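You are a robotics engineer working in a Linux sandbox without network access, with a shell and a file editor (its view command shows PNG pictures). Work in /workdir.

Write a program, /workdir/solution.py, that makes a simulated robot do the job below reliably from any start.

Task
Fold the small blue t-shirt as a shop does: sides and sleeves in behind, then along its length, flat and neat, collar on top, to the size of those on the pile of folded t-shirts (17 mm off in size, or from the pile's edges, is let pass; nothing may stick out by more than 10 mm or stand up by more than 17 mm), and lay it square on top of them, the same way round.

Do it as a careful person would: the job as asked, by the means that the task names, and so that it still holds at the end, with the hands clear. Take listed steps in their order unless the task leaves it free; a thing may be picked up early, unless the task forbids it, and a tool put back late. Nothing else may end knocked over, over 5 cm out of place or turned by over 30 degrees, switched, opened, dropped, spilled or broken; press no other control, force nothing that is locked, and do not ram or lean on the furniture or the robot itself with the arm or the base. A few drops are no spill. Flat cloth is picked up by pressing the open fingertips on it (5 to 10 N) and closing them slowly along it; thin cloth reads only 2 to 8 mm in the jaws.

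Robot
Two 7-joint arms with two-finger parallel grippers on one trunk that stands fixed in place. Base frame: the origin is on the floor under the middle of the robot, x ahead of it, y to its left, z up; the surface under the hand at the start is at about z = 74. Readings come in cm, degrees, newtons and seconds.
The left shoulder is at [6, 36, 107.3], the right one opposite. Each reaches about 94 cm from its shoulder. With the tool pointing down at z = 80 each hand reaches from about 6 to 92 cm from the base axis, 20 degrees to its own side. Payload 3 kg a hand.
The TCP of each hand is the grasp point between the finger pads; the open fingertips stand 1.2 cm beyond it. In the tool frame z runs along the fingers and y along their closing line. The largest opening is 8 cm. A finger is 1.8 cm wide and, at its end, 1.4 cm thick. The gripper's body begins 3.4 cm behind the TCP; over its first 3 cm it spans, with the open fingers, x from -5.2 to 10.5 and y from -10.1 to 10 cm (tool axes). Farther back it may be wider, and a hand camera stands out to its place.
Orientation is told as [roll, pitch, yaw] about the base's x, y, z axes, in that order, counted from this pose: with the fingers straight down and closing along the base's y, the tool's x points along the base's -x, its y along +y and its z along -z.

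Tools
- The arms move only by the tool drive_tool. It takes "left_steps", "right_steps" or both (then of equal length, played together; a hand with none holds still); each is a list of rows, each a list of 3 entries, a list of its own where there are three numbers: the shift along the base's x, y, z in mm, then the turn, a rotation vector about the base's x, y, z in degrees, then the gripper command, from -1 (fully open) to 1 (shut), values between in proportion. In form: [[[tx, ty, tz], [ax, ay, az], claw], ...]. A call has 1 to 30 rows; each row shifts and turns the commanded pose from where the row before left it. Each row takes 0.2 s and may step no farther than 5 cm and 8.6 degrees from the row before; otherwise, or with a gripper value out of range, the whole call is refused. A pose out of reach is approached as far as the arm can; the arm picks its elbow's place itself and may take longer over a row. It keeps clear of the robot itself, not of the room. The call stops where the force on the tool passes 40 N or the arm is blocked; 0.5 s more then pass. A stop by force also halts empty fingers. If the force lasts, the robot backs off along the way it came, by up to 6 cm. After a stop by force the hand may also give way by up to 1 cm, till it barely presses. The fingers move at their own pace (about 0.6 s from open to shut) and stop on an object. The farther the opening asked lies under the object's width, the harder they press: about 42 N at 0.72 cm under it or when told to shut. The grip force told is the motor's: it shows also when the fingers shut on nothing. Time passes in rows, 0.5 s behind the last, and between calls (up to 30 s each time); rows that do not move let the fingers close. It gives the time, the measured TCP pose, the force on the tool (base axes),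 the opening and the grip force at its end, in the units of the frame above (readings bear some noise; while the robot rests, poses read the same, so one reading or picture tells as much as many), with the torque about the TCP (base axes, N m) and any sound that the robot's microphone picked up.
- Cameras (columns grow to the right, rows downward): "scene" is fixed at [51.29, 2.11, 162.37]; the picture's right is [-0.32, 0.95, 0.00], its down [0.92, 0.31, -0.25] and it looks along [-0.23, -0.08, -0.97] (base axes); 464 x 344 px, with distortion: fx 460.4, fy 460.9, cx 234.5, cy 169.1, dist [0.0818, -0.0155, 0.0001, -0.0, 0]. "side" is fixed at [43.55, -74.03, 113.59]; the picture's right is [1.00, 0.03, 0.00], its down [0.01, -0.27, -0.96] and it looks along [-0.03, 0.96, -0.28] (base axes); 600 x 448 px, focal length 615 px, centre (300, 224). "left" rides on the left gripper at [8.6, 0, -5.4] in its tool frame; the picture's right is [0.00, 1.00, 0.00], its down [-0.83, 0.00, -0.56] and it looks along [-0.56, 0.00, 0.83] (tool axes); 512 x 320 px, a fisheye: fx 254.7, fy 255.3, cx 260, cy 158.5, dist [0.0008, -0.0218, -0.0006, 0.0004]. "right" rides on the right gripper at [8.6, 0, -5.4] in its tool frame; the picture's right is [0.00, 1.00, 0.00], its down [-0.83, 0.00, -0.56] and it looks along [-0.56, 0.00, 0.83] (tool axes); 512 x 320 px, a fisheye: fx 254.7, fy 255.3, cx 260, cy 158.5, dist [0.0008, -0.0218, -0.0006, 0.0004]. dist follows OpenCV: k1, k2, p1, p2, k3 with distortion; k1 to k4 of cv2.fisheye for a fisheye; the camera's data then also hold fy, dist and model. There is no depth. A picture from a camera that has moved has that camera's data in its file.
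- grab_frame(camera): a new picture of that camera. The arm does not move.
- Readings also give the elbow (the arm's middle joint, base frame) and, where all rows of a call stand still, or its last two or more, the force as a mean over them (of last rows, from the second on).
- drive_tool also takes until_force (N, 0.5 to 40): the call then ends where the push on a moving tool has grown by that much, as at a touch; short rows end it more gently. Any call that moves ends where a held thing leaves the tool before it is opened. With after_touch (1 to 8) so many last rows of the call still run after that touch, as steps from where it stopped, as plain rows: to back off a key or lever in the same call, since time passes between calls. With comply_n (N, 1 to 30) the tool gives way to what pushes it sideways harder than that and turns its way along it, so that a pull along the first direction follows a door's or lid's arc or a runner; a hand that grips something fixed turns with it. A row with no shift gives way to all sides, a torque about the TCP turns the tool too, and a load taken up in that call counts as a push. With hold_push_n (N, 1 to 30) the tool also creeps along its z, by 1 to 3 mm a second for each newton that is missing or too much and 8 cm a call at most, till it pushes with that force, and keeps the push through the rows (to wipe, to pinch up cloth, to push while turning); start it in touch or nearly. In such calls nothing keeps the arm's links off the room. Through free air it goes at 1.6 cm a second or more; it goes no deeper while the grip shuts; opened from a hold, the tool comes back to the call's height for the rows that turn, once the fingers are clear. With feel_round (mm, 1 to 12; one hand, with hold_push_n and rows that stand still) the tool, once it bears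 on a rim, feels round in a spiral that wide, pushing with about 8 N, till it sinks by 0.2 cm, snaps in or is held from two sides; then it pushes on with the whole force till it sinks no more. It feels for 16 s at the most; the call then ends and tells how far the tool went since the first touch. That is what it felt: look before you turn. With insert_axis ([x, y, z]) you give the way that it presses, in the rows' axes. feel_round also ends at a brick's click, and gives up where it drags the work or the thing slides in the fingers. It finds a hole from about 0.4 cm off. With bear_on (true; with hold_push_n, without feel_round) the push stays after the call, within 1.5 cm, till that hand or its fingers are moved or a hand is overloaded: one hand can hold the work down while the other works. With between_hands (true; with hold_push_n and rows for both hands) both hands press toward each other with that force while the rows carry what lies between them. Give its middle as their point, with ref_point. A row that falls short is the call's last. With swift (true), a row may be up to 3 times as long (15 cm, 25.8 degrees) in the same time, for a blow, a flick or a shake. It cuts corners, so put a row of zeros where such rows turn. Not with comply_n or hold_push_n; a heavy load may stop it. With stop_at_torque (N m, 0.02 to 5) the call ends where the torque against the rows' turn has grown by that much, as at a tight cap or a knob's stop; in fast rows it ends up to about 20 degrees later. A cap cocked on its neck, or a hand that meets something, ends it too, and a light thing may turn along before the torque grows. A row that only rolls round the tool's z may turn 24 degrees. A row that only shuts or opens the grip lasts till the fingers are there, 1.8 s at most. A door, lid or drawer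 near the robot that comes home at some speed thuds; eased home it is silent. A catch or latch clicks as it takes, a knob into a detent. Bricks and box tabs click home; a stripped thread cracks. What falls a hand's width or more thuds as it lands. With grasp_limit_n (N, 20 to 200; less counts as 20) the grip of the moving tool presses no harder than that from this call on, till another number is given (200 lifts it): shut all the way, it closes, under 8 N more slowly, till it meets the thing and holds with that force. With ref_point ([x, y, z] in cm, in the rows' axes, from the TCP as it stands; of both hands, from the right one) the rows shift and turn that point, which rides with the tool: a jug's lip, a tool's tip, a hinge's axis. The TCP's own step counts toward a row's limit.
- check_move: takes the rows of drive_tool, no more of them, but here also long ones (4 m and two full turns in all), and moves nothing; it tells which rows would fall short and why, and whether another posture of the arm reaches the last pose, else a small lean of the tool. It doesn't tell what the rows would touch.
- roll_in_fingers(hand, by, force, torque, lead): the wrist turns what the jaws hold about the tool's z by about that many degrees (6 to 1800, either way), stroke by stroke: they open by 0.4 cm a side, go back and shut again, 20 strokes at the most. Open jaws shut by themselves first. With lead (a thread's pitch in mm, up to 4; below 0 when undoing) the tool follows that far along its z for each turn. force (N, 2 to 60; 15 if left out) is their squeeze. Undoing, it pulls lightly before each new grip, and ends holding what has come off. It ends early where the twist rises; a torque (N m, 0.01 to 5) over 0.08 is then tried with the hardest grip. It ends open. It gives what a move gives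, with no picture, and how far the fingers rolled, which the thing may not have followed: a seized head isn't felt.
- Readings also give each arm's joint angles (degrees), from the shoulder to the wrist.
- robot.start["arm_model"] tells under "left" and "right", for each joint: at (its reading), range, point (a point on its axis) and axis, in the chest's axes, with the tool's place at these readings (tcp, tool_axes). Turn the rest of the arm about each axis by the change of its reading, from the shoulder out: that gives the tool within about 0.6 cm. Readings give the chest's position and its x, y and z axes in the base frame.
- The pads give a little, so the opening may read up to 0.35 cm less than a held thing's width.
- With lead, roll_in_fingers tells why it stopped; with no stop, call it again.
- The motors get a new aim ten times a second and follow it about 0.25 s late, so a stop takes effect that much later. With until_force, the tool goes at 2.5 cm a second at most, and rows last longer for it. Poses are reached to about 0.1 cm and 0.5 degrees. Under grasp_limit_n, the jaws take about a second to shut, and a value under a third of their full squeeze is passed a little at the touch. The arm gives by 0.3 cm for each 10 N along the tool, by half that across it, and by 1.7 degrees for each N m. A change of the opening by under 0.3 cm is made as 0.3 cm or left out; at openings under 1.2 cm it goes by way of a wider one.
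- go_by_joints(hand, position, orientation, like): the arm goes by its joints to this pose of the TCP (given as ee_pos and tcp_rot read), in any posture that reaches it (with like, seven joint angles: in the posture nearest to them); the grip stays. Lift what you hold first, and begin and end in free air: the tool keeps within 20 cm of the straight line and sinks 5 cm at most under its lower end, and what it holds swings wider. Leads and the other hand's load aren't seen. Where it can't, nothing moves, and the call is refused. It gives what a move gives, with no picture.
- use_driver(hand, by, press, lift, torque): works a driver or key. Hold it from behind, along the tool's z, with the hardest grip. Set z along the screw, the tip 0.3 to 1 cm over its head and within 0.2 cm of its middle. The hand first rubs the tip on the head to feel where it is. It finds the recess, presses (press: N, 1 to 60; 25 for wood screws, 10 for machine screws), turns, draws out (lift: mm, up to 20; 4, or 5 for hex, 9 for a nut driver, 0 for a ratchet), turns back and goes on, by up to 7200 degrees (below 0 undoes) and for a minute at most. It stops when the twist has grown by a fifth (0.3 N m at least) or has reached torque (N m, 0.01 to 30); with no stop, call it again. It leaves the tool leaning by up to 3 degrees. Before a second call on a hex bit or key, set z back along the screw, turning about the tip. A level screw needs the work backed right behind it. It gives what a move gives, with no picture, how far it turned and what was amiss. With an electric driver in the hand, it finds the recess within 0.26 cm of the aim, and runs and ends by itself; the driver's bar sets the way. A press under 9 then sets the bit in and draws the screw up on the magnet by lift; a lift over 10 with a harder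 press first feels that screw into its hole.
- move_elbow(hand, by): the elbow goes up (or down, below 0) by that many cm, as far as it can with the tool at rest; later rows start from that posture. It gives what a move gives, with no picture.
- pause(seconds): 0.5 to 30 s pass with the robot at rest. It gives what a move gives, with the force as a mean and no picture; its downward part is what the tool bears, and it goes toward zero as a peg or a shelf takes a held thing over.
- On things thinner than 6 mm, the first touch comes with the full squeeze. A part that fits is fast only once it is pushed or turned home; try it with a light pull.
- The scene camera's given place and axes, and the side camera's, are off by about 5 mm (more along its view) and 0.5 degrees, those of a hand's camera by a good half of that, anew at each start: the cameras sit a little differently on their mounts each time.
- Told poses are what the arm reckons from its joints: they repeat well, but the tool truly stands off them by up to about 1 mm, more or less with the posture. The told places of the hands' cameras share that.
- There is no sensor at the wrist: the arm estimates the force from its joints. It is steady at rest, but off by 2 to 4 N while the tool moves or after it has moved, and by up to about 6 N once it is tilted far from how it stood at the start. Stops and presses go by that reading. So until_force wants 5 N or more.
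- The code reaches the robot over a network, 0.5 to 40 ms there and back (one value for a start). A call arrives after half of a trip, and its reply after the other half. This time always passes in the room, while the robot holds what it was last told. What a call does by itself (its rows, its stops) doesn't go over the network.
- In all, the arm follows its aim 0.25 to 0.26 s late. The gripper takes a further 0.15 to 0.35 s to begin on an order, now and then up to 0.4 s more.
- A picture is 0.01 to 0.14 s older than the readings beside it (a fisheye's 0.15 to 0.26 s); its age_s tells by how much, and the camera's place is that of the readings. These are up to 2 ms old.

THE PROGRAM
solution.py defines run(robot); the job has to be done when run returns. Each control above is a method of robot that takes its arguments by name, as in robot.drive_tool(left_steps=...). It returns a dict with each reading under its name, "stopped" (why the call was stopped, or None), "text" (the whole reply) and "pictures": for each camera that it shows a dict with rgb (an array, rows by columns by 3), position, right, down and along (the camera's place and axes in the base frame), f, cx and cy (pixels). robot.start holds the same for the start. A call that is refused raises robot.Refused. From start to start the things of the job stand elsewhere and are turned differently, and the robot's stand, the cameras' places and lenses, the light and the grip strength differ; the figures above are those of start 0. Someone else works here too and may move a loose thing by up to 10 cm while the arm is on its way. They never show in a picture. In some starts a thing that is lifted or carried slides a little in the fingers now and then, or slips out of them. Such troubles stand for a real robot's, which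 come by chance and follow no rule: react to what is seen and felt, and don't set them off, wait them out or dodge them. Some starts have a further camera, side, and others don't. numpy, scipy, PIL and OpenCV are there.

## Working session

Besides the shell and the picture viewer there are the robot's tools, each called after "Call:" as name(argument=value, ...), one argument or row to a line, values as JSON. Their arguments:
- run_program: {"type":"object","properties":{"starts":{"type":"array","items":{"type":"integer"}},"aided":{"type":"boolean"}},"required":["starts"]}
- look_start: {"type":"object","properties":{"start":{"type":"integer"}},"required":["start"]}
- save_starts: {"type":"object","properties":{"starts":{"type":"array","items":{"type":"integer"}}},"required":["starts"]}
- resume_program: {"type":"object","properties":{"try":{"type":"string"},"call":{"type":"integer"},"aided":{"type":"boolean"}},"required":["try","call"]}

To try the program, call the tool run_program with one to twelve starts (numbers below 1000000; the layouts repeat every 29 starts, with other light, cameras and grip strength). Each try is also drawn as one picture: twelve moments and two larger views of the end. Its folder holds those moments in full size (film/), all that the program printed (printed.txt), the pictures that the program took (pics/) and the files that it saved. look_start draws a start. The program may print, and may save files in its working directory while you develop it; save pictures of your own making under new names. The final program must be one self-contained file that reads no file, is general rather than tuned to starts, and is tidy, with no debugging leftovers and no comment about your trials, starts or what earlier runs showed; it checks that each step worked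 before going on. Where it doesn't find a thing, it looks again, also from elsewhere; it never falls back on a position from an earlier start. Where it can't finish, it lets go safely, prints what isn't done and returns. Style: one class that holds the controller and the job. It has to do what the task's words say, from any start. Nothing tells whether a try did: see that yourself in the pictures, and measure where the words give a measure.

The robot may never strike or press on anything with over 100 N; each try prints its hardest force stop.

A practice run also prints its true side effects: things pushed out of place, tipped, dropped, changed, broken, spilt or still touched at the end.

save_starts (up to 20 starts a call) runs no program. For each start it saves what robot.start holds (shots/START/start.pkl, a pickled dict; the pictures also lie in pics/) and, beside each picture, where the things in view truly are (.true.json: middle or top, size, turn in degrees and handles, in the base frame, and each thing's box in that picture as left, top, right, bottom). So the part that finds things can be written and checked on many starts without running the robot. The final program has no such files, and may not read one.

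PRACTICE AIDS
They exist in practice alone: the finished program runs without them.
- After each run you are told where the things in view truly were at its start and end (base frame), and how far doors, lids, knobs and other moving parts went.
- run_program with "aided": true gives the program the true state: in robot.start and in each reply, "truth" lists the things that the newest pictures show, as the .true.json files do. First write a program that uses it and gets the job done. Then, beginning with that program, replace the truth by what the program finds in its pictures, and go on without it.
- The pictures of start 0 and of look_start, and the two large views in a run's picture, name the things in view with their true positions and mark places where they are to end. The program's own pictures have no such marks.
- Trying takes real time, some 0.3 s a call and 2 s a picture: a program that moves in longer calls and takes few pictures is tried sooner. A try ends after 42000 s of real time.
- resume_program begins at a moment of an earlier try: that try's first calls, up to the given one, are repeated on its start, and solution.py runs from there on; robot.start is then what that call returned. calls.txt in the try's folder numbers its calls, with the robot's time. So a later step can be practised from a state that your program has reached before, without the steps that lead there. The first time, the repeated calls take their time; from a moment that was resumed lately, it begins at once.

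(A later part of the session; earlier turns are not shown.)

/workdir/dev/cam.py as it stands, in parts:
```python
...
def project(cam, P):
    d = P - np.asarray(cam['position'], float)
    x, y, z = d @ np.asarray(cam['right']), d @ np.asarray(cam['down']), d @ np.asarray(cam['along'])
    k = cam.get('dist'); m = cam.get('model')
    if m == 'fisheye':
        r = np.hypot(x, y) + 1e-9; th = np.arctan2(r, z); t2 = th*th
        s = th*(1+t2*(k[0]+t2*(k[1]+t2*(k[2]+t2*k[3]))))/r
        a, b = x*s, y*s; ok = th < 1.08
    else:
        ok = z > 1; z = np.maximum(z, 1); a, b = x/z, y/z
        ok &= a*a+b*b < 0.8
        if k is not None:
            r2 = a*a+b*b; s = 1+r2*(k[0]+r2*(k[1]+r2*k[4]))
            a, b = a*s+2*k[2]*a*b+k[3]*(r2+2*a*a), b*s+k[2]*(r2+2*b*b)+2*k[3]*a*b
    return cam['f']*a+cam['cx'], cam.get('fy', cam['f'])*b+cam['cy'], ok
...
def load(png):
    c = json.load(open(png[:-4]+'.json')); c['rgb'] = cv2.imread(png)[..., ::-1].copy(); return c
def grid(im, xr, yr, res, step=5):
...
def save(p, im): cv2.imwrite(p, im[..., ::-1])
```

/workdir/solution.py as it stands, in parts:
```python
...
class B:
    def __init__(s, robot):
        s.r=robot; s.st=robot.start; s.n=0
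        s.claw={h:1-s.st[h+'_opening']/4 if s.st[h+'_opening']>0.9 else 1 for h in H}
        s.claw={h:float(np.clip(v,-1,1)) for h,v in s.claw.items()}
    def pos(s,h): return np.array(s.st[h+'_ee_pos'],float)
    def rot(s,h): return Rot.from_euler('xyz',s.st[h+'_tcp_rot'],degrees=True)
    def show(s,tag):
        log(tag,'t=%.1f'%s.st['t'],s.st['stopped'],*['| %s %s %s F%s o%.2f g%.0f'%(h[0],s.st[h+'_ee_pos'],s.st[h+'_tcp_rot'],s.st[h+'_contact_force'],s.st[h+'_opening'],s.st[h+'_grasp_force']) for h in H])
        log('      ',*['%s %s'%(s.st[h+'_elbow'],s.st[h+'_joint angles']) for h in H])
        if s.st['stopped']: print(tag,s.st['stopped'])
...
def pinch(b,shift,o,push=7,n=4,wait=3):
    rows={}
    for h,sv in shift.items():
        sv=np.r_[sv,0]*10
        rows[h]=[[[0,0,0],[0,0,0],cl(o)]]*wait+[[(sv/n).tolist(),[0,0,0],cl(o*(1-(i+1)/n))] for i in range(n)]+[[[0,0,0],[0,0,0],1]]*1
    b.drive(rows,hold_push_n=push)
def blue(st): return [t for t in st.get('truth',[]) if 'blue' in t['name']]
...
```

View /tmp/m.png

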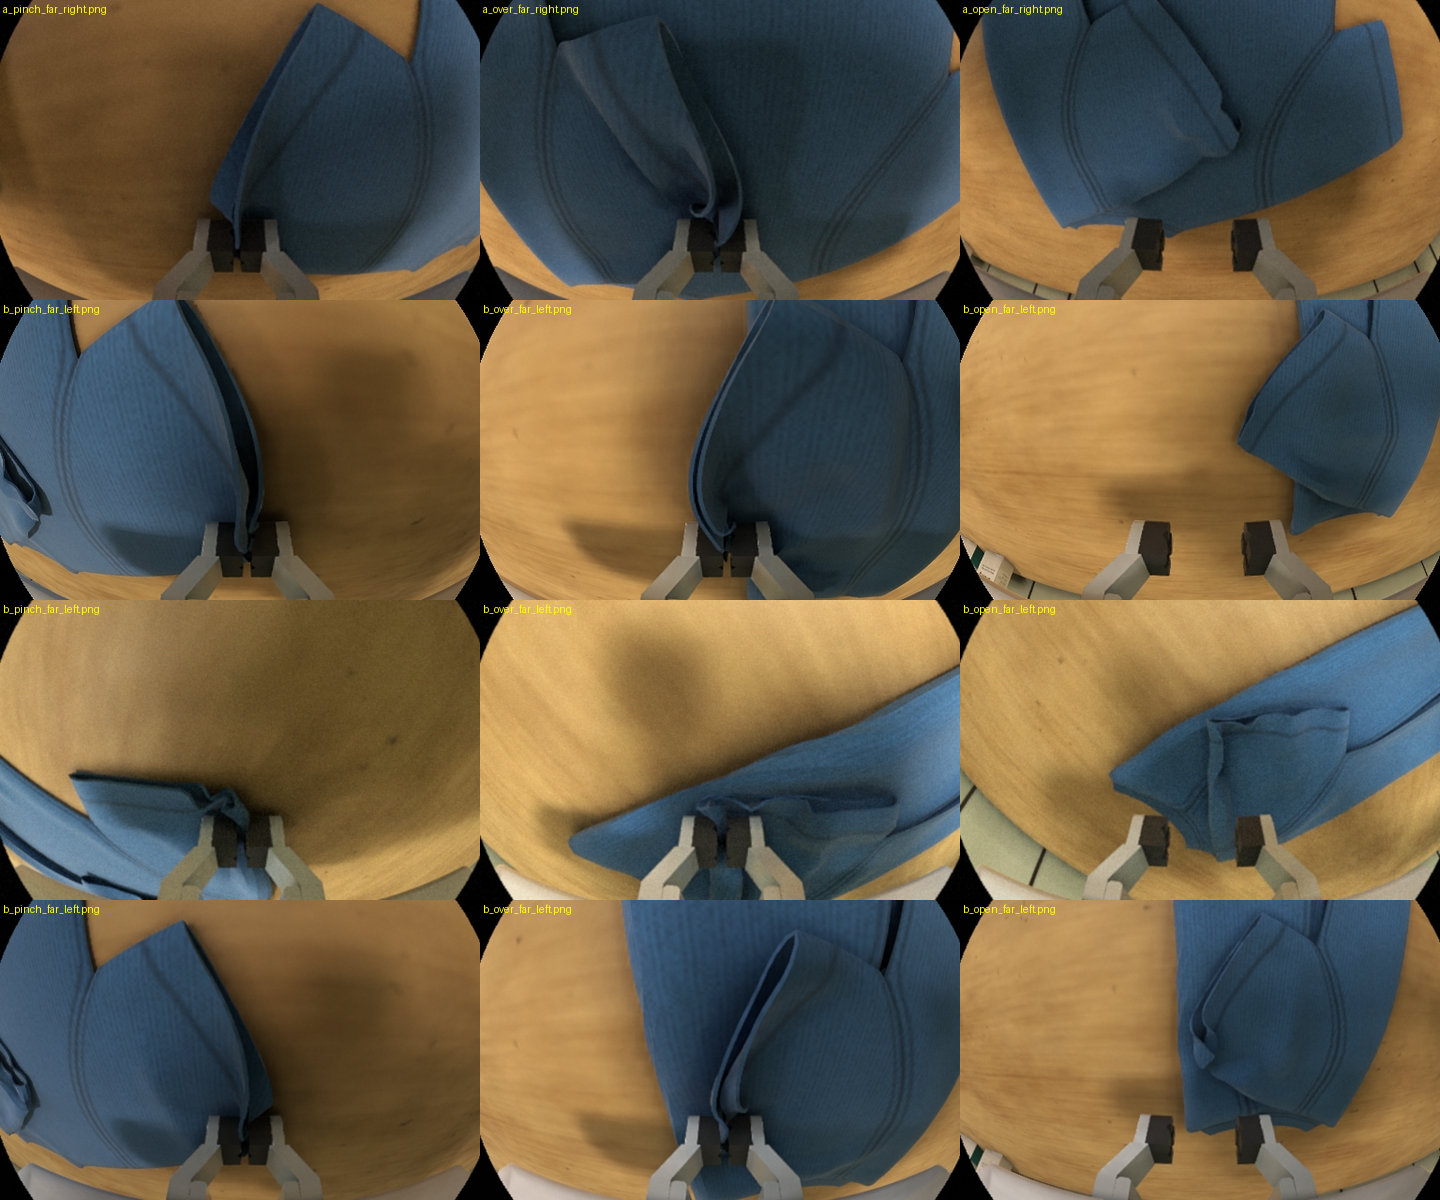

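```bash
cd /workdir/dev; cat > tmpl.py <<'E'
from cam import *
import glob
def truth(s):
    th={}
    for f in glob.glob(f'/workdir/shots/{s}/pics/*.true.json'):
        for t in json.load(open(f))['things']: th[t['name']]=t
    t=th['small blue t-shirt']; c=np.array(t['own_corners'])[:,:2]; hm=(c[0]+c[1])/2; v=np.array(t['neck'][:2])-hm
    return hm,np.arctan2(v[1],v[0]),th
if __name__=='__main__':
    res=0.05
    L,W=np.meshgrid(np.arange(48,-3,-res),np.arange(29,-29,-res),indexing='ij')
    acc=0;cnt=0; racc=0;rcnt=0
    L2,W2=np.meshgrid(np.arange(15,-15,-res),np.arange(14,-14,-res),indexing='ij')
    for s in range(29):
        hm,a,th=truth(s); d=pickle.load(open(f'/workdir/shots/{s}/start.pkl','rb'))
        P=np.stack([hm[0]+L*np.cos(a)-W*np.sin(a),hm[1]+L*np.sin(a)+W*np.cos(a),0*L+74.2],-1)
        for c in ('left','right','scene'):
            p=d['pictures'][c]; u,v,ok=project(p,P); u[~ok]=-10
            im=cv2.remap(p['rgb'],u.astype('f4'),v.astype('f4'),cv2.INTER_LINEAR).astype(float)
            b=(im[...,2]-im[...,0])/(im.sum(-1)+10)
            good=cv2.morphologyEx((abs(b)>0.13).astype('u1'),cv2.MORPH_CLOSE,np.ones((15,15),'u1'))>0
            acc=acc+good*(b>0); cnt=cnt+good
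        r=th['folded red t-shirt']; a=np.radians(r['yaw']+90); hm=r['centre']
        P=np.stack([hm[0]+L2*np.cos(a)-W2*np.sin(a),hm[1]+L2*np.sin(a)+W2*np.cos(a),0*L2+77.6],-1)
        for c in ('right','scene'):
            p=d['pictures'][c]; u,v,ok=project(p,P); u[~ok]=-10
            im=cv2.remap(p['rgb'],u.astype('f4'),v.astype('f4'),cv2.INTER_LINEAR).astype(float)
            red=(im[...,0]>1.8*im[...,1])&(im[...,2]>0.68*im[...,1])
            if red.sum()*res*res>390: racc=racc+im; rcnt+=1
    m=acc/np.maximum(cnt,1); m=(m+m[:,::-1])/2
    cs=max(cv2.findContours((m>0.5).astype('u1'),cv2.RETR_EXTERNAL,cv2.CHAIN_APPROX_NONE)[0],key=len)
    ap=cv2.approxPolyDP(cs,2.0,True)[:,0]
    print([(round(48-r*res,2),round(29-c*res,2)) for c,r in ap.tolist() if 29-c*res>-1], rcnt)
    A=np.dstack([m*255]*3).astype('u1'); B=grid((racc/rcnt).astype('u1'),(-15,15),(-14,14),res)
    A=cv2.resize(A,None,fx=600/A.shape[0],fy=600/A.shape[0]); save('/tmp/m.png',np.hstack([A,B]))
E
python3 tmpl.py
```

```text
[(34.3, 25.3), (33.8, 25.65), (33.0, 25.65), (25.4, 20.9), (25.05, 20.45), (25.0, 20.0), (25.85, 17.5), (25.85, 16.95), (25.55, 16.65), (0.95, 16.6), (0.4, 16.35), (0.2, 15.55), (0.1, 3.0), (43.15, -0.45), (43.2, 1.25), (43.45, 2.8), (44.4, 4.95), (44.45, 5.6), (43.75, 6.45), (43.15, 7.55), (40.85, 13.45), (39.35, 16.75), (35.3, 23.9)] 0Traceback (most recent call last):
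  File "/workdir/dev/tmpl.py", line 34, in <module>
    A=np.dstack([m*255]*3).astype('u1'); B=grid((racc/rcnt).astype('u1'),(-15,15),(-14,14),res)
                                                 ~~~~^~~~~
ZeroDivisionError: division by zero
```

View /tmp/m.png

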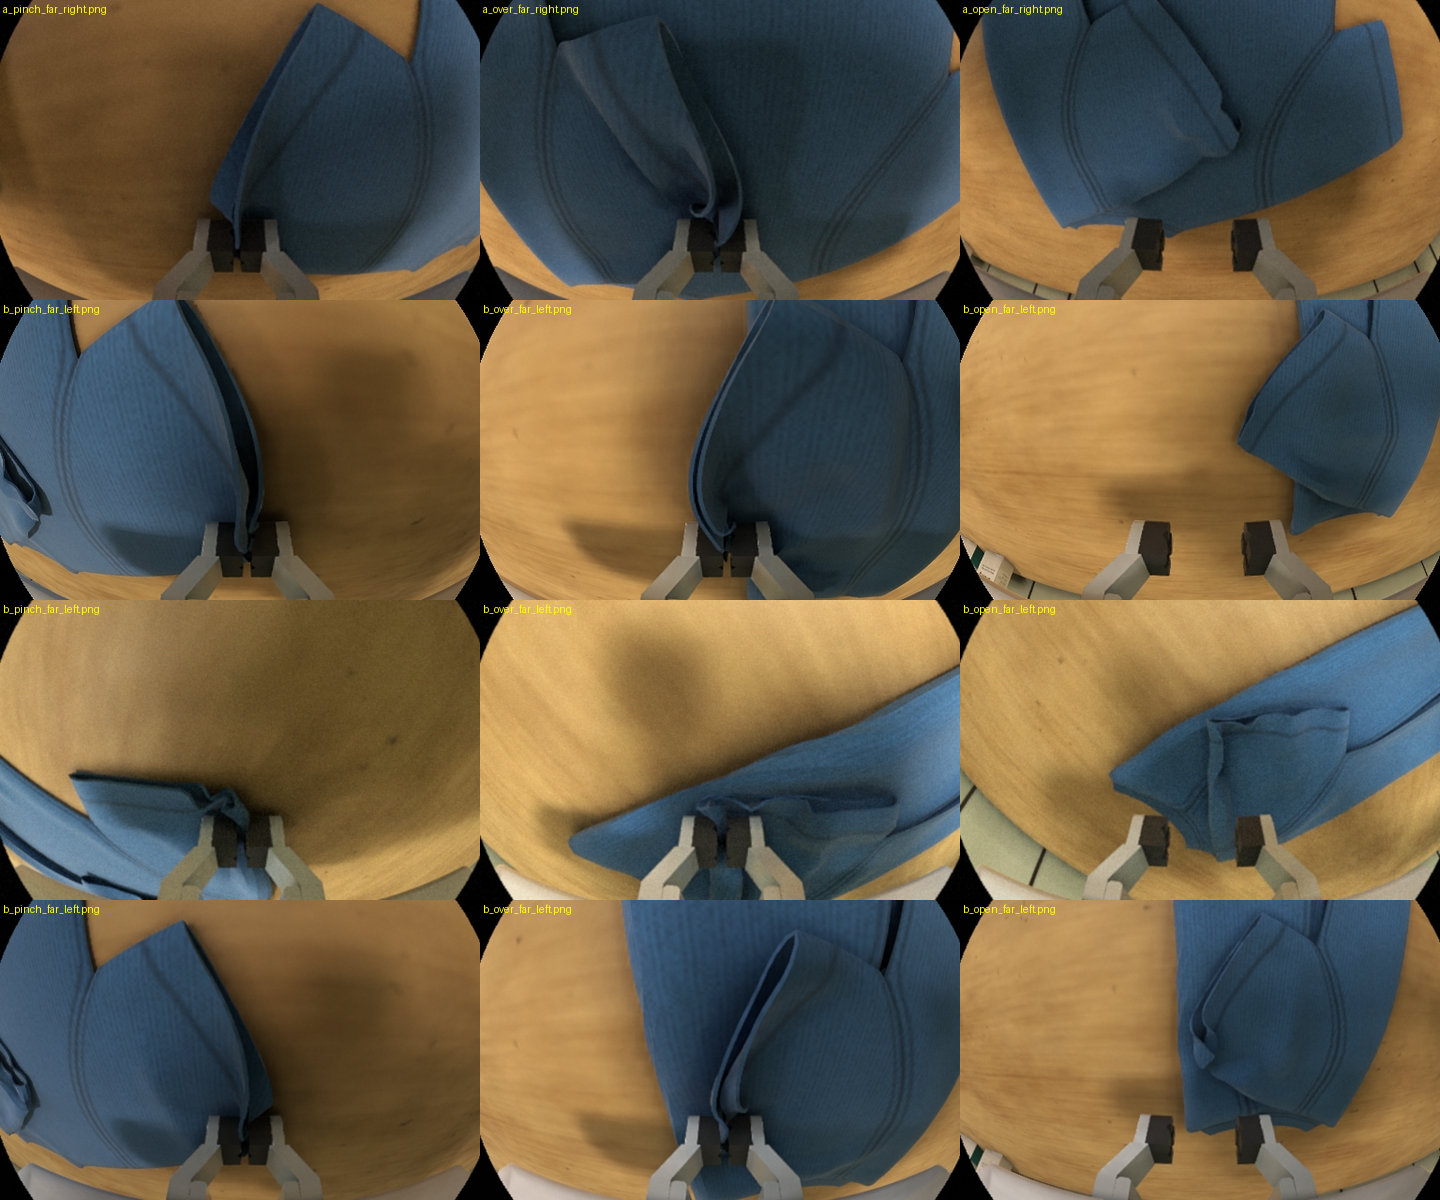

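```bash
cd /workdir/dev; rm -f /tmp/m.png; sed -i 's/im\[...,0\]>1.8\*im\[...,1\])&(im\[...,2\]>0.68/im[...,0]>1.55*im[...,1])\&(im[...,2]>0.68/; s/>390/>360/' tmpl.py; python3 tmpl.py | tail -c 20; python3 - <<'E'
from tmpl import *
for s in range(0,29,4):
    hm,a,th=truth(s); d=pickle.load(open(f'/workdir/shots/{s}/start.pkl','rb'))
    for c in ('right','scene'):
        p=d['pictures'][c]; o=[]
        for P in (th['folded red t-shirt']['centre'],th['small blue t-shirt']['centre'],[th['small blue t-shirt']['centre'][0]-5,th['small blue t-shirt']['centre'][1]-21,74]):
            u,v,ok=project(p,np.array([P],float)); u,v=int(u[0]),int(v[0])
            o.append(p['rgb'][v-2:v+3,u-2:u+3].mean((0,1)).round().astype(int).tolist() if 3<u<p['rgb'].shape[1]-3 and 3<v<p['rgb'].shape[0]-3 else None)
        print(s,c,o)
E
```

```text
5), (35.3, 23.9)] 5
0 right [None, [61, 98, 140], None]
0 scene [None, [66, 105, 150], [156, 125, 82]]
4 right [[187, 95, 80], [75, 115, 151], [154, 121, 71]]
4 scene [None, [50, 81, 107], [130, 119, 99]]
8 right [[160, 80, 67], [49, 79, 104], [152, 119, 73]]
8 scene [[254, 254, 254], [45, 74, 101], [216, 220, 214]]
12 right [[145, 73, 62], [66, 104, 138], [161, 127, 77]]
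12 scene [[219, 228, 215], [62, 102, 137], [151, 121, 73]]
16 right [[179, 91, 76], [63, 98, 129], [151, 119, 67]]
16 scene [[118, 120, 110], [72, 117, 152], [175, 141, 81]]
20 right [None, [88, 130, 171], None]
20 scene [[123, 58, 48], [68, 107, 146], [184, 144, 90]]
24 right [[132, 68, 60], None, None]
24 scene [[255, 255, 253], [69, 114, 158], [202, 168, 115]]
28 right [None, None, None]
28 scene [[132, 62, 49], [76, 119, 156], [205, 203, 189]]
```

View /tmp/m.png

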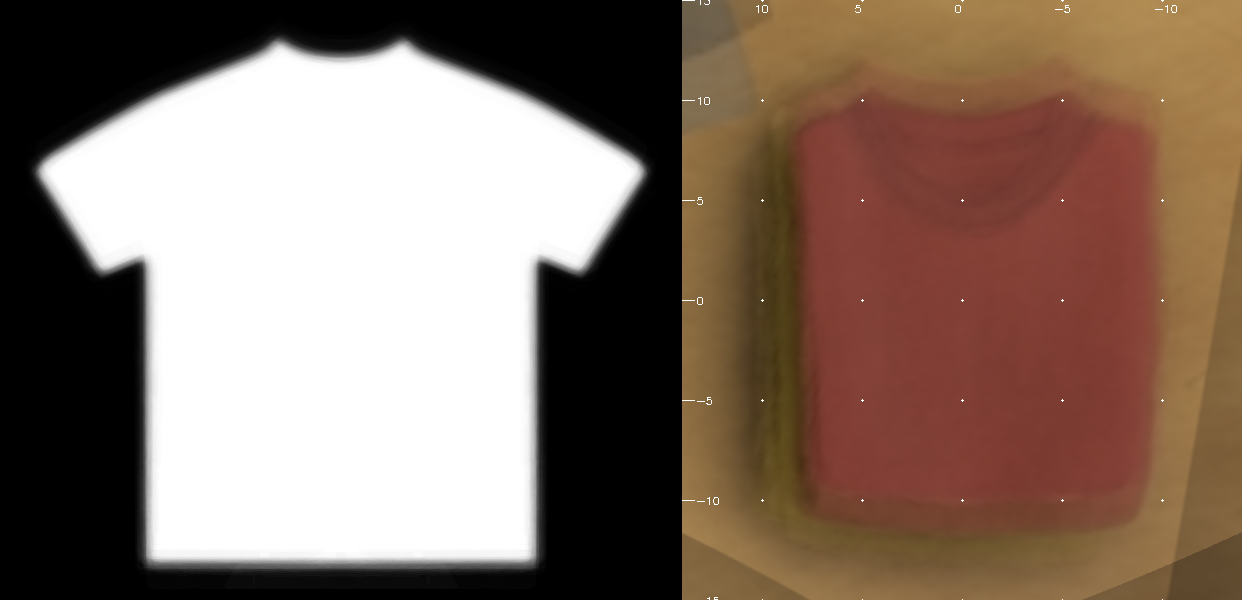

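```bash
cd /workdir
cat > src.py <<'E'
"""Fold a t-shirt as a shop does and lay it on the pile of folded ones.

Lengths are in cm and angles in degrees. A frame is (x, y, heading) on the table; its
own coordinates are (along, across), with "along" pointing from the hem to the collar.
"""
import cv2
import numpy as np
from scipy.ndimage import map_coordinates
from scipy.optimize import least_squares
from scipy.spatial.transform import Rotation


class ShirtFolder:
    HANDS = ("left", "right")
    SIDE = {"left": 1, "right": -1}

    # Half of the shirt's outline, from the middle of the hem to the middle of the neck.
    HALF_OUTLINE = np.array([(0, 0), (0, 16.65), (26.2, 16.65), (24.8, 20.45), (33.8, 26.05),
                             (39.35, 16.75), (40.85, 13.45), (43.3, 7.2), (44.9, 5.45),
                             (43.5, 2.8), (43.15, 0)])
    LENGTH = 44.9
    FINGERTIP = 1.2

    # The top view that all pictures are mapped to.
    CELL = 0.2
    GRID_X = np.arange(8, 102, CELL, dtype=np.float32)
    GRID_Y = np.arange(-85, 75, CELL, dtype=np.float32)

    SLEEVE = (34.0, 25.9, 15, 3.2)
    HEM = (1.8, 16.65, 0, 3.0)
    FOLD_IN = (0.15, 0.15)
    TWIST = 1.0
    END_BITE = 3.2
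    END_INSET = 1.8
    CARRY_BITE = 3.2
    CARRY_LEAN = 35
    CLOSE_ROWS = 4

    class Trouble(Exception):
        """A step did not work."""

    def __init__(self, robot):
        self.robot = robot
        self.state = robot.start
        self.table = 74.0
        self.aim = {}
        self.gap = {hand: self.state[hand + "_opening"] for hand in self.HANDS}
        for hand in self.HANDS:
            self.resync(hand)

    # ------------------------------------------------------------------ geometry

    @staticmethod
    def heading(angle):
        return np.array([np.cos(np.radians(angle)), np.sin(np.radians(angle))])

    def to_base(self, frame, local):
        c, s = self.heading(frame[2])
        return np.asarray(local) @ np.array([[c, s], [-s, c]]) + frame[:2]

    def to_local(self, frame, points):
        c, s = self.heading(frame[2])
        return (np.asarray(points)[..., :2] - frame[:2]) @ np.array([[c, -s], [s, c]])

    def spot(self, frame, along, across, height):
        """The TCP's place with the fingertips this high above a point of the frame."""
        return np.append(self.to_base(frame, (along, across)), self.table + self.FINGERTIP + height)

    def attitude(self, yaw, lean=0.0, toward=0.0):
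        """Fingers down, turned by yaw, with their tips leaning toward a heading."""
        axis = np.append(self.heading(toward - 90), 0)
        return Rotation.from_rotvec(lean * axis, degrees=True) * Rotation.from_euler("z", yaw, degrees=True)

    # -------------------------------------------------------------------- motion

    def place_of(self, hand):
        return np.array(self.state[hand + "_ee_pos"], float)

    def resync(self, hand):
        self.aim[hand] = (self.place_of(hand), Rotation.from_euler("xyz", self.state[hand + "_tcp_rot"], degrees=True))

    def rows_for(self, paths):
        """Rows through each hand's waypoints (place, attitude, opening; None keeps the last)."""
        now = {hand: (*self.aim[hand], self.gap[hand]) for hand in paths}
        rows = {hand: [] for hand in paths}
        for waypoints in zip(*paths.values()):
            legs, count = {}, 1
            for hand, waypoint in zip(paths, waypoints):
                goal = tuple(old if new is None else new for old, new in zip(now[hand], waypoint))
                shift = np.asarray(goal[0]) - now[hand][0]
                turn = (goal[1] * now[hand][1].inv()).as_rotvec(degrees=True)
                count = max(count, int(np.ceil(max(np.linalg.norm(shift) / 4.8, np.linalg.norm(turn) / 8.4))))
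                legs[hand] = (shift, turn, float(np.clip(1 - goal[2] / 4, -1, 1)))
                now[hand] = goal
            for hand, (shift, turn, claw) in legs.items():
                rows[hand] += [[(10 * shift / count).tolist(), (turn / count).tolist(), claw]] * count
        return rows

    def drive(self, rows, **options):
        self.state = self.robot.drive_tool(**{hand + "_steps": steps for hand, steps in rows.items()}, **options)
        for hand, steps in rows.items():
            place, attitude = self.aim[hand]
            for shift, turn, claw in steps:
                place = place + np.array(shift) / 10
                attitude = Rotation.from_rotvec(turn, degrees=True) * attitude
            self.aim[hand] = (place, attitude)
            self.gap[hand] = 4 * (1 - claw)
            if self.state["stopped"] or np.linalg.norm(place - self.place_of(hand)) > 1.0:
                self.resync(hand)
            elif "hold_push_n" in options:
                place[2] = self.place_of(hand)[2] - 0.03 * options["hold_push_n"]

    def move(self, **paths):
        rows = self.rows_for(paths)
        for first in range(0, len(next(iter(rows.values()))), 30):
            self.drive({hand: steps[first:first + 30] for hand, steps in rows.items()})
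            if self.state["stopped"]:
                raise self.Trouble(self.state["stopped"])

    # -------------------------------------------------------------------- vision

    def look(self, *cameras):
        return [self.robot.grab_frame(camera=camera)["pictures"][camera] for camera in cameras]

    @staticmethod
    def project(picture, x, y, z):
        """Pixel coordinates of base-frame points; -1 where the camera cannot see them."""
        offset = [v - np.float32(p) for v, p in zip((x, y, z), picture["position"])]
        a, b, depth = (sum(v * np.float32(c) for v, c in zip(offset, picture[axis]))
                       for axis in ("right", "down", "along"))
        k = [float(v) for v in picture.get("dist", np.zeros(5))]
        if picture.get("model") == "fisheye":
            radius = np.hypot(a, b) + 1e-6
            angle = np.arctan2(radius, depth)
            t = angle * angle
            scale = angle * (1 + t * (k[0] + t * (k[1] + t * (k[2] + t * k[3])))) / radius
            seen = angle < 1.0
        else:
            front = np.maximum(depth, 1)
            t = np.minimum((a * a + b * b) / (front * front), 1)
            scale = (1 + t * (k[0] + t * (k[1] + t * k[4]))) / front
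            seen = (depth > 1) & (t < 0.8)
        column = picture["f"] * a * scale + picture["cx"]
        row = picture.get("fy", picture["f"]) * b * scale + picture["cy"]
        return np.where(seen, column, -1).astype(np.float32), row.astype(np.float32)

    def top_view(self, picture, colour, z):
        """Two masks on the plane at height z: the cloth of that colour, and what lies round it."""
        r, g, b = cv2.split(cv2.GaussianBlur(picture["rgb"].astype(np.float32), (0, 0), 0.7))
        cool = (b - r) / (r + g + b + 15)
        if colour == "blue":
            sure = (cool > 0.12) & (b > 1.1 * g)
            score = np.where(cv2.dilate(sure.astype(np.uint8), np.ones((5, 5))) > 0, cool, np.minimum(cool, -0.02))
            around = cool < -0.1
        else:
            score = (r - 2 * g + b) / (r + g + b + 15) - 0.09
            around = (cool < -0.1) & (score < -0.05)
        maps = self.project(picture, self.GRID_X[:, None], self.GRID_Y[None, :], np.float32(z))
        cloth = cv2.remap(score, *maps, cv2.INTER_LINEAR, borderValue=-1) > 0
        cloth = cv2.morphologyEx(cloth.astype(np.uint8), cv2.MORPH_OPEN, np.ones((2, 2), np.uint8), anchor=(0, 0))
        return cloth > 0, cv2.remap(around.astype(np.uint8), *maps, cv2.INTER_NEAREST) > 0

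    def cells(self, mask):
        rows, columns = np.nonzero(mask)
        return np.column_stack([self.GRID_X[rows], self.GRID_Y[columns]]).astype(float)

    def edge_points(self, view):
        """Points where the cloth borders on the table or the pile, and not on a finger."""
        cloth, around = (mask.astype(np.uint8) for mask in view)
        rim = cv2.morphologyEx(cloth, cv2.MORPH_GRADIENT, cv2.getStructuringElement(cv2.MORPH_CROSS, (3, 3)))
        return self.cells((rim > 0) & (cv2.dilate(around, np.ones((7, 7), np.uint8)) > 0))

    def shape(self, right=-30.0, left=30.0, hem=0.0):
        """The shirt's outline once everything beyond the given lines is folded in."""
        outline = np.vstack([self.HALF_OUTLINE, self.HALF_OUTLINE[::-1] * (1, -1)])
        mask = np.zeros((1000, 1000), np.uint8)
        cv2.fillPoly(mask, [np.round((outline[:, ::-1] * 10 + (500, 200)) * 16).astype(np.int32)], 1, shift=4)
        mask[:200 + round(hem * 10)] = 0
        mask[:, :500 + round(right * 10)] = 0
        mask[:, 501 + round(left * 10):] = 0
        distance = cv2.distanceTransform(1 - mask, cv2.DIST_L2, 5) - cv2.distanceTransform(mask, cv2.DIST_L2, 5)
        return distance / 10

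    @staticmethod
    def outside(shape, local):
        """Signed distance of points from a shape's outline."""
        return map_coordinates(shape, (local * 10 + (200, 500)).T, order=1, mode="nearest")

    def search(self, views, shape):
        """The frame in which the shape best covers the cloth that the views show."""
        score = np.clip(sum(cloth.astype(np.float32) - around for cloth, around in views), -1, 1)
        score = cv2.copyMakeBorder(score[::5, ::5], 36, 36, 36, 36, cv2.BORDER_CONSTANT, value=0)
        offsets = np.stack(np.meshgrid(np.arange(-36, 37), np.arange(-36, 37), indexing="ij"), -1).reshape(-1, 2)
        best = (-np.inf, None)
        for angle in range(-180, 180, 5):
            local = self.to_local(np.array([0, 0, angle]), offsets) + (self.LENGTH / 2, 0)
            stamp = (self.outside(shape, local) < 0).astype(np.float32).reshape(73, 73)
            _, value, _, (column, row) = cv2.minMaxLoc(cv2.matchTemplate(score, stamp, cv2.TM_CCORR))
            if value > best[0]:
                middle = np.array([self.GRID_X[0] + row, self.GRID_Y[0] + column])
                best = (value, np.append(middle - self.heading(angle) * self.LENGTH / 2, angle))
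        return best[1]

    def fit(self, points, shape, frame, keep=None):
        """Refine a frame on edge points; also gives the share of them that lie on the outline."""
        if keep is not None:
            points = points[keep(self.to_local(frame, points))]
        if len(points) < 100:
            return frame, 0.0
        points = points[::max(1, len(points) // 800)]
        for reach in (1.5, 0.3):
            frame = least_squares(lambda f: self.outside(shape, self.to_local(f, points)), frame, loss="cauchy",
                                  f_scale=reach, diff_step=None, max_nfev=25).x
        return frame, float(np.mean(np.abs(self.outside(shape, self.to_local(frame, points))) < 0.8))

    def edges(self, pictures, colour, z):
        return np.vstack([self.edge_points(self.top_view(picture, colour, z)) for picture in pictures])

    @staticmethod
    def line(along, across):
        """Robust straight line across = offset + slope * along."""
        return least_squares(lambda p: p[0] + p[1] * along - across, (np.median(across), 0), loss="cauchy", f_scale=0.2).x

    def square_up(self, points, frame, start, end):
        """Centre a frame between the two folded sides; gives it with the width at both ends."""
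        local = self.to_local(frame, points)
        local = local[(local[:, 0] > start + 2) & (local[:, 0] < end - 4) & (np.abs(local[:, 1]) > 5) & (np.abs(local[:, 1]) < 14)]
        sides = [local[local[:, 1] * side > 0] for side in (1, -1)]
        if min(len(side) for side in sides) < 30:
            raise self.Trouble("the folded sides are not seen")
        left, right = (self.line(*side.T) for side in sides)
        offset, slope = (left + right) / 2
        frame = np.append(self.to_base(frame, (0, offset)), frame[2] + np.degrees(np.arctan(slope)))
        return frame, [(left - right) @ (1, along) for along in (start, end)]

    def find_pile(self, picture, z):
        """Frame (middle, heading of the collar) and size of the pile's top shirt."""
        cloth, _ = self.top_view(picture, "red", z)
        count, labels, stats, _ = cv2.connectedComponentsWithStats(cloth.astype(np.uint8))
        if count < 2:
            return None
        points = self.cells(labels == 1 + np.argmax(stats[1:, cv2.CC_STAT_AREA]))
        middle, size, angle = cv2.minAreaRect(points.astype(np.float32))
        frame = np.array([*middle, angle + (90 if size[0] < size[1] else 0)])
        local = self.to_local(frame, points)
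        centre, horns = local[np.abs(local[:, 1]) < 1.5, 0], local[np.abs(np.abs(local[:, 1]) - 5) < 1.5, 0]
        if horns.max() - centre.max() < centre.min() - horns.min():
            frame[2] += 180
        frame[2] = (frame[2] + 180) % 360 - 180
        return frame, max(size), min(size)

    # --------------------------------------------------------------------- cloth

    def edge_grip(self, point, outward, bite, yaw):
        """A pinch on an edge: the outer finger comes down on the table just beside it."""
        return {"middle": point + self.heading(outward) * (0.35 - bite / 2), "outward": outward, "bite": bite, "yaw": yaw}

    def over(self, grip, height):
        place = np.append(grip["middle"], self.table + self.FINGERTIP + height)
        return place, self.attitude(grip["yaw"], 3, grip["outward"] + 180), grip["bite"]

    def pinch(self, grips, height=0.7):
        """Press the open fingertips down and sweep the edge in against the inner finger."""
        self.move(**{hand: [self.over(grip, height + 1), self.over(grip, height)] for hand, grip in grips.items()})
        paths = {}
        for hand, grip in grips.items():
            inward = -np.append(self.heading(grip["outward"]), 0) * grip["bite"] / 2
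            paths[hand] = [(None, None, None)] * 2 + [
                (self.aim[hand][0] + inward * share, None, grip["bite"] * (1 - share))
                for share in np.linspace(0, 1, self.CLOSE_ROWS + 1)[1:]] + [(None, None, 0)]
        self.drive(self.rows_for(paths), hold_push_n=7)

    def turn_over(self, frame, grips, axis, creases, heights, yaws):
        """Swing the held edge over the crease, in half an ellipse, and lay it down."""
        paths = {}
        for hand in grips:
            start = self.to_local(frame, self.aim[hand][0])
            radius = start[axis] - creases[hand]
            paths[hand] = []
            for share in np.linspace(0, 1, 15)[1:]:
                local = start.copy()
                local[axis] = creases[hand] + radius * np.cos(np.pi * share)
                height = 0.88 * abs(radius) * np.sin(np.pi * share) + 0.3 + (heights[hand] - 0.3) * share
                yaw = grips[hand]["yaw"] + (yaws[hand] - grips[hand]["yaw"]) * share
                paths[hand].append((self.spot(frame, *local, height), self.attitude(yaw), None))
        self.move(**paths)

    def let_go(self, onward):
        """Open with the rear finger at rest, tip the held edge over with it, and rise."""
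        paths = {}
        for hand, angle in onward.items():
            place, ahead, up = self.aim[hand][0], np.append(self.heading(angle), 0), np.array([0, 0, 1.0])
            paths[hand] = [(place + 0.5 * ahead, None, 1.5), (place + 1.3 * ahead, None, 3.0),
                           (place + 2.2 * ahead, None, None), (place + 3.2 * ahead, None, None),
                           (place + 4.2 * ahead + 0.3 * up, None, None), (place + 5 * ahead + 3 * up, None, None),
                           (place + 5 * ahead + 7 * up, None, None)]
        self.move(**paths)

    # ----------------------------------------------------------------------- job

    def stand_back(self, frame):
        self.move(**{hand: [(self.spot(frame, 12, 19 * side, 30), self.attitude(frame[2], 14, frame[2] + 180), 4.0)]
                     for hand, side in self.SIDE.items()})
        return self.look(*self.HANDS)

    def side_grips(self, frame, far, near):
        side = self.SIDE[far]
        grips = {}
        for hand, (along, across, skew, bite) in ((far, self.SLEEVE), (near, self.HEM)):
            grips[hand] = self.edge_grip(self.to_base(frame, (along, side * across)), frame[2] + side * (90 - skew),
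                                         bite, frame[2] - side * skew)
        return grips

    def fold_side(self, frame, far, near, crease):
        side = self.SIDE[far]
        shape = self.shape()
        self.move(**{hand: [self.over(grip, 10)] for hand, grip in self.side_grips(frame, far, near).items()})
        points = self.edges(self.look(*self.HANDS), "blue", self.table + 0.2)
        frame, match = self.fit(points, shape, frame, lambda local: local[:, 1] * side > -5)
        self.note("close look", frame, match)
        grips = self.side_grips(frame, far, near)
        self.pinch(grips)
        skew = self.SLEEVE[2] * self.TWIST
        self.turn_over(frame, grips, 1, {far: side * (crease + self.FOLD_IN[0]), near: side * (crease + self.FOLD_IN[1])},
                       {far: 1.4 if side < 0 else 1.8, near: 1.1}, {far: frame[2] + side * skew, near: frame[2]})
        self.let_go({far: frame[2] - side * (90 - skew), near: frame[2] - side * 90})
        return frame

    def end_grips(self, frame, width):
        return {hand: self.edge_grip(self.to_base(frame, (0, side * (width / 2 - self.END_INSET))), frame[2] + 180,
                                     self.END_BITE, frame[2] - 90 * side) for hand, side in self.SIDE.items()}

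    def fold_length(self, frame, width, length):
        self.move(**{hand: [(self.spot(frame, 14, 13 * side, 22), self.attitude(frame[2] - 90 * side), 4.0)]
                     for hand, side in self.SIDE.items()})
        points = self.edges(self.look(*self.HANDS), "blue", self.table + 0.5)
        frame, match = self.fit(points, self.shape(-width / 2, width / 2), frame)
        frame, widths = self.square_up(points, frame, 0, self.LENGTH)
        self.note("strip", frame, match, widths)
        grips = self.end_grips(frame, widths[0])
        self.move(**{hand: [self.over(grip, 5)] for hand, grip in grips.items()})
        self.pinch(grips, 1.2)
        crease = self.LENGTH - length - 0.2
        self.turn_over(frame, grips, 0, dict.fromkeys(grips, crease), dict.fromkeys(grips, 2.0),
                       {hand: grip["yaw"] for hand, grip in grips.items()})
        self.let_go(dict.fromkeys(grips, frame[2]))
        return frame

    def carry_over(self, frame, pile, top, length):
        self.move(left=[(self.spot(frame, 25, 32, 25), None, None)],
                  right=[(self.spot(frame, 28, -3, 22), self.attitude(frame[2] + 90), 4.0)])
        points = self.edges(self.look("right"), "blue", self.table + 1.0)
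        frame, widths = self.square_up(points, frame, self.LENGTH - length, self.LENGTH)
        local = self.to_local(frame, points)
        crease = np.median(local[(np.abs(local[:, 1]) < 3) & (local[:, 0] < 30), 0])
        self.note("packet", frame, widths, crease, local[:, 0].max() - crease)
        grip = self.edge_grip(self.to_base(frame, (crease, 0)), frame[2] + 180, self.CARRY_BITE, frame[2] + 90)
        self.move(right=[self.over(grip, 6)])
        self.pinch({"right": grip}, 1.6)
        start = self.to_local(frame, self.aim["right"][0])
        self.move(right=[(self.spot(frame, start[0] + 12 * share ** 1.5, start[1], 28 * share), self.attitude(grip["yaw"]), None)
                         for share in np.linspace(0, 1, 11)[1:]])
        self.note("hang")
        rise = top - self.table
        begin, end = self.aim["right"][0], self.spot(pile, length / 2 + 3, 0, 28)
        yaw = pile[2] - 90
        self.move(right=[(begin + (end - begin) * share, self.attitude(grip["yaw"] + (yaw - grip["yaw"]) * share), None)
                         for share in (1 / 3, 2 / 3, 1)])
        self.note("hang")
        hang = length - 2
        path = [(self.spot(pile, length / 2 + 3, 0, rise + hang - 1.5), None, None),
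                (self.spot(pile, length / 2 + 1, 0, rise + hang - 1.5), None, None),
                (self.spot(pile, length / 2 - 1, 0, rise + hang - 1.5), None, None)]
        for share in np.linspace(0, 1, 13)[1:]:
            tips = self.spot(pile, length / 2 - 1 - (length - 3) * share, 0, rise + (hang - 1.5) * (1 - share) + 1.3 * share)
            attitude = self.attitude(yaw, self.CARRY_LEAN * share, pile[2])
            path.append((tips + self.FINGERTIP * (attitude.apply((0, 0, 1)) - (0, 0, 1)), attitude, None))
        self.move(right=path)
        self.note("laid")
        place, back, up = self.aim["right"][0], -np.append(self.heading(pile[2]), 0), np.array([0, 0, 1.0])
        self.move(right=[(place + 0.3 * back, None, 1.6), (place + 0.8 * back, None, 2.4), (place + 2 * back + 0.5 * up, None, None),
                         (place + 4 * back + 2 * up, None, None), (place + 5 * back + 6 * up, None, None),
                         (self.spot(pile, 0, 0, 25), self.attitude(yaw, 20, pile[2] + 90), None)])
        self.look("right")

    def note(self, *things):
        pass

    def run(self):
        views = [self.top_view(picture, "blue", self.table + 0.2) for picture in self.state["pictures"].values()]
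        shape = self.shape()
        frame = self.search(views, shape)
        self.move(left=[(self.spot(frame, 12, 12, 32), self.attitude(frame[2], 14, frame[2] + 180), 4.0)],
                  right=[(np.array([47, -42, 110.0]), self.attitude(0, 14, 180), 4.0)])
        pictures = self.look(*self.HANDS)
        frame, match = self.fit(self.edges(pictures, "blue", self.table + 0.2), shape, frame)
        pile, length, width = self.find_pile(pictures[1], 77.3)
        self.note("survey", frame, match, pile, length, width)
        length, width = 22.9, 18.9
        frame = self.fold_side(frame, "right", "left", width / 2)
        points = self.edges(self.stand_back(frame), "blue", self.table + 0.3)
        frame, match = self.fit(points, shape, frame, lambda local: local[:, 1] > -5)
        local = self.to_local(frame, points)
        local = local[(local[:, 1] < -5) & (local[:, 0] > 2) & (local[:, 0] < 40)]
        self.note("first side", frame, match, self.line(*local.T))
        frame = self.fold_side(frame, "left", "right", width / 2)
        self.stand_back(frame)
        frame = self.fold_length(frame, width, length)
        self.carry_over(frame, pile, 78.0, length)


def run(robot):
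    ShirtFolder(robot).run()
E
cat > dev/tail.py <<'E'


import os, pickle, time
START = int(os.getcwd().split('start')[-1]) if 'start' in os.getcwd() else 0
np.set_printoptions(precision=2, suppress=True)
def log(*a):
    with open('log.txt', 'a') as f: print(*[round(float(x), 2) if isinstance(x, (float, np.floating)) else np.array(x) if isinstance(x, list) and x and isinstance(x[0], (float, np.floating)) else x for x in a], file=f)
class Dev(ShirtFolder):
    n = 0
    def snap(self, tag, *cams):
        out = []
        for c in cams:
            try: r = self.robot.grab_frame(camera=c)
            except Exception: continue
            p = r['pictures'][c]; out.append(p); self.truth = r.get('truth')
            pickle.dump(p, open(f'{self.n:02d}{tag}_{c}.pkl', 'wb')); cv2.imwrite(f'{self.n:02d}{tag}_{c}.png', p['rgb'][..., ::-1])
        self.n += 1
        return out
    def look(self, *cams):
        out = self.snap('look', *cams)
        for t in self.truth or []:
            if 'blue t' in t['name']: log('  truth', t['own_corners'], t['neck'], t['top_z'], t['corners'])
        return out
    def drive(self, rows, **o):
        super().drive(rows, **o); s = self.state
        log('  t=%.1f' % s['t'], s['stopped'] or '', *['|%s %s err%s F%s o%.2f g%.0f' % (h[0], s[h+'_ee_pos'], self.place_of(h)-self.aim[h][0], s[h+'_contact_force'], s[h+'_opening'], s[h+'_grasp_force']) for h in rows])
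        log('    J', *['%s %s' % (s[h+'_elbow'], s[h+'_joint angles']) for h in rows])
    def pinch(self, grips, *a, **k):
        r = super().pinch(grips, *a, **k); self.snap('pinch', *grips); log('pinch', [(self.state[h+'_opening'], self.state[h+'_grasp_force']) for h in grips]); return r
    def let_go(self, onward, *a, **k):
        self.snap('over', *onward); r = super().let_go(onward, *a, **k); self.snap('open', *onward); return r
    def note(self, *t):
        log(*t)
        if t[0] in ('hang', 'laid'): self.snap(t[0], 'right', 'left', 'side')
def run(robot):
    d = Dev(robot); d.__dict__.update(VARIANTS[START // 29 % len(VARIANTS)]); log(VARIANTS[START // 29 % len(VARIANTS)])
    d.run(); d.snap('end', 'side', 'scene')
E
cat > dev/t1.py <<'E'
import sys; sys.path[:0]=['/workdir','/workdir/dev']
import importlib,time,src
from tmpl import *
np.set_printoptions(precision=2,suppress=True)
class R: pass
for s in range(29):
    r=R(); r.start=pickle.load(open(f'/workdir/shots/{s}/start.pkl','rb')); hm,a,th=truth(s)
    f=src.ShirtFolder(r); t=time.process_time(); P=r.start['pictures']
    views=[f.top_view(p,'blue',74.2) for p in P.values()]; sh=f.shape(); fr=f.search(views,sh); t1=time.process_time()-t
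    f2,m=f.fit(f.edges([P['left'],P['right']],'blue',74.2),sh,fr)
    T=np.r_[hm,np.degrees(a)]; pl=f.find_pile(P['right'],77.3); rr=th['folded red t-shirt']
    print(s,fr-T,f2-T,round(m,2),round(t1,2),round(time.process_time()-t,2),'' if pl is None or pl[1]<20 else (f.to_local(np.r_[rr['centre'][:2],rr['yaw']+90],pl[0]),round(pl[0][2]-rr['yaw']-90,1),round(pl[1],1),round(pl[2],1)))
E
python3 dev/t1.py
```

```text
0 [-0.51 -0.05 -0.39] [-0.31 -0.49  0.45] 0.91 0.28 0.39 
1 [-0.35 -0.75  2.44] [-0.46 -0.22  0.07] 0.99 0.31 0.42 
2 [-0.1  -1.    2.37] [-0.28 -0.44  0.27] 0.8 0.27 0.38 (array([-0.48, -0.27]), np.float64(1.7), 21.5, 17.5)
3 [-0.46  0.5  -2.46] [-0.37 -0.27 -0.11] 1.0 0.27 0.38 
4 [-0.75 -0.75  2.05] [-0.68 -0.38  0.03] 0.92 0.28 0.39 (array([-1.03, -0.64]), np.float64(1.2), 21.4, 17.9)
5 [-0.2   0.45 -2.57] [-0.28 -0.2  -0.63] 0.99 0.3 0.41 (array([-0.93, -0.41]), np.float64(-178.0), 21.9, 18.1)
6 [-0.14  0.26 -0.69] [-0.25 -0.38  0.08] 1.0 0.26 0.37 (array([ 4.07, -3.54]), np.float64(-127.1), 24.0, 13.6)
7 [-0.66  0.5  -1.68] [-0.47 -0.71 -0.18] 0.91 0.24 0.34 (array([-0.26, -1.26]), np.float64(1.3), 22.0, 18.1)
8 [ 0.15 -0.65  1.65] [-0.27 -0.33  0.09] 1.0 0.25 0.35 (array([-0.69, -0.1 ]), np.float64(2.1), 21.7, 17.7)
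9 [-0.01  0.64 -2.15] [-0.18 -0.91  0.31] 1.0 0.24 0.34 
10 [ 0.45  0.45 -1.78] [-0.15 -0.24 -0.03] 1.0 0.23 0.33 
11 [-0.49 -0.79  1.02] [-0.18 -0.85 -0.08] 0.83 0.26 0.34 
12 [ 0.04  0.2  -2.1 ] [-0.31 -0.4   0.03] 0.91 0.26 0.36 (array([-0.94, -1.02]), np.float64(1.1), 21.7, 18.4)
13 [-0.41  0.6  -2.06] [-0.43 -0.81  0.34] 1.0 0.26 0.36 
14 [-0.1   0.05  1.38] [-0.06 -0.02 -0.18] 1.0 0.29 0.38 
15 [-0.26  0.89 -1.54] [-0.16 -0.25 -0.21] 1.0 0.3 0.38 (array([ 2.98, -2.93]), np.float64(-131.6), 24.8, 15.1)
16 [ 0.54 -0.05 -1.87] [-0.28 -0.52  0.19] 1.0 0.25 0.35 (array([-0.27, -0.19]), np.float64(2.4), 21.2, 17.6)
17 [ 0.3   0.55 -1.91] [-0.16 -0.08 -0.12] 1.0 0.25 0.33 
18 [-0.45 -0.35 -0.33] [-0.84 -0.7  -0.28] 0.94 0.24 0.32 (array([-1.19, -0.57]), np.float64(2.0), 21.2, 17.4)
19 [-0.75 -0.75  0.99] [-0.75 -0.46  0.16] 0.99 0.24 0.34 Traceback (most recent call last):
  File "/workdir/dev/t1.py", line 11, in <module>
    T=np.r_[hm,np.degrees(a)]; pl=f.find_pile(P['right'],77.3); rr=th['folded red t-shirt']
                                  ~~~~~~~~~~~^^^^^^^^^^^^^^^^^
  File "/workdir/src.py", line 247, in find_pile
    if horns.max() - centre.max() < centre.min() - horns.min():
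       ~~~~~~~~~^^
    return umr_maximum(a, axis, None, out, keepdims, initial, where)
ValueError: zero-size array to reduction operation maximum which has no identity
```

```bash
cd /workdir; python3 - <<'E'
s=open('src.py').read()
s=s.replace("cv2.MORPH_OPEN, np.ones((2, 2), np.uint8), anchor=(0, 0))","cv2.MORPH_OPEN, cv2.getStructuringElement(cv2.MORPH_CROSS, (3, 3)))")
s=s.replace("        middle, size, angle = cv2.minAreaRect","        if len(points) * self.CELL ** 2 < 250:\n            return None\n        middle, size, angle = cv2.minAreaRect")
open('src.py','w').write(s)
E
sed -i 's/^    print(s,fr-T.*/    E.append(np.r_[f2-T,m])/; s/^for s in range(29):/E=[]\nfor s in range(29):/' dev/t1.py; echo 'E=np.array(E); print(E.mean(0),E.std(0),abs(E).max(0),E[:,3].min())' >> dev/t1.py; python3 dev/t1.py
cat > dev/var.py <<'E'
VARIANTS=[{},
 dict(SLEEVE=(34.0,25.9,30,3.2),END_BITE=3.8,CARRY_BITE=2.6),
 dict(SLEEVE=(34.2,25.9,0,3.4),END_INSET=1.2,CARRY_BITE=4.0,CLOSE_ROWS=6),
 dict(SLEEVE=(34.6,24.9,45,3.2),END_INSET=2.5,CARRY_BITE=3.2,CARRY_LEAN=15),
 dict(SLEEVE=(34.0,25.9,15,2.8),TWIST=2.5,END_BITE=2.8,CARRY_BITE=3.2,CARRY_LEAN=42,CLOSE_ROWS=3)]
E
cat src.py dev/tail.py dev/var.py > solution.py
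```

```text
[-0.15 -0.21 -0.    0.96] [0.23 0.24 0.24 0.06] [0.83 0.71 0.51 1.  ] 0.7870813397129187
```

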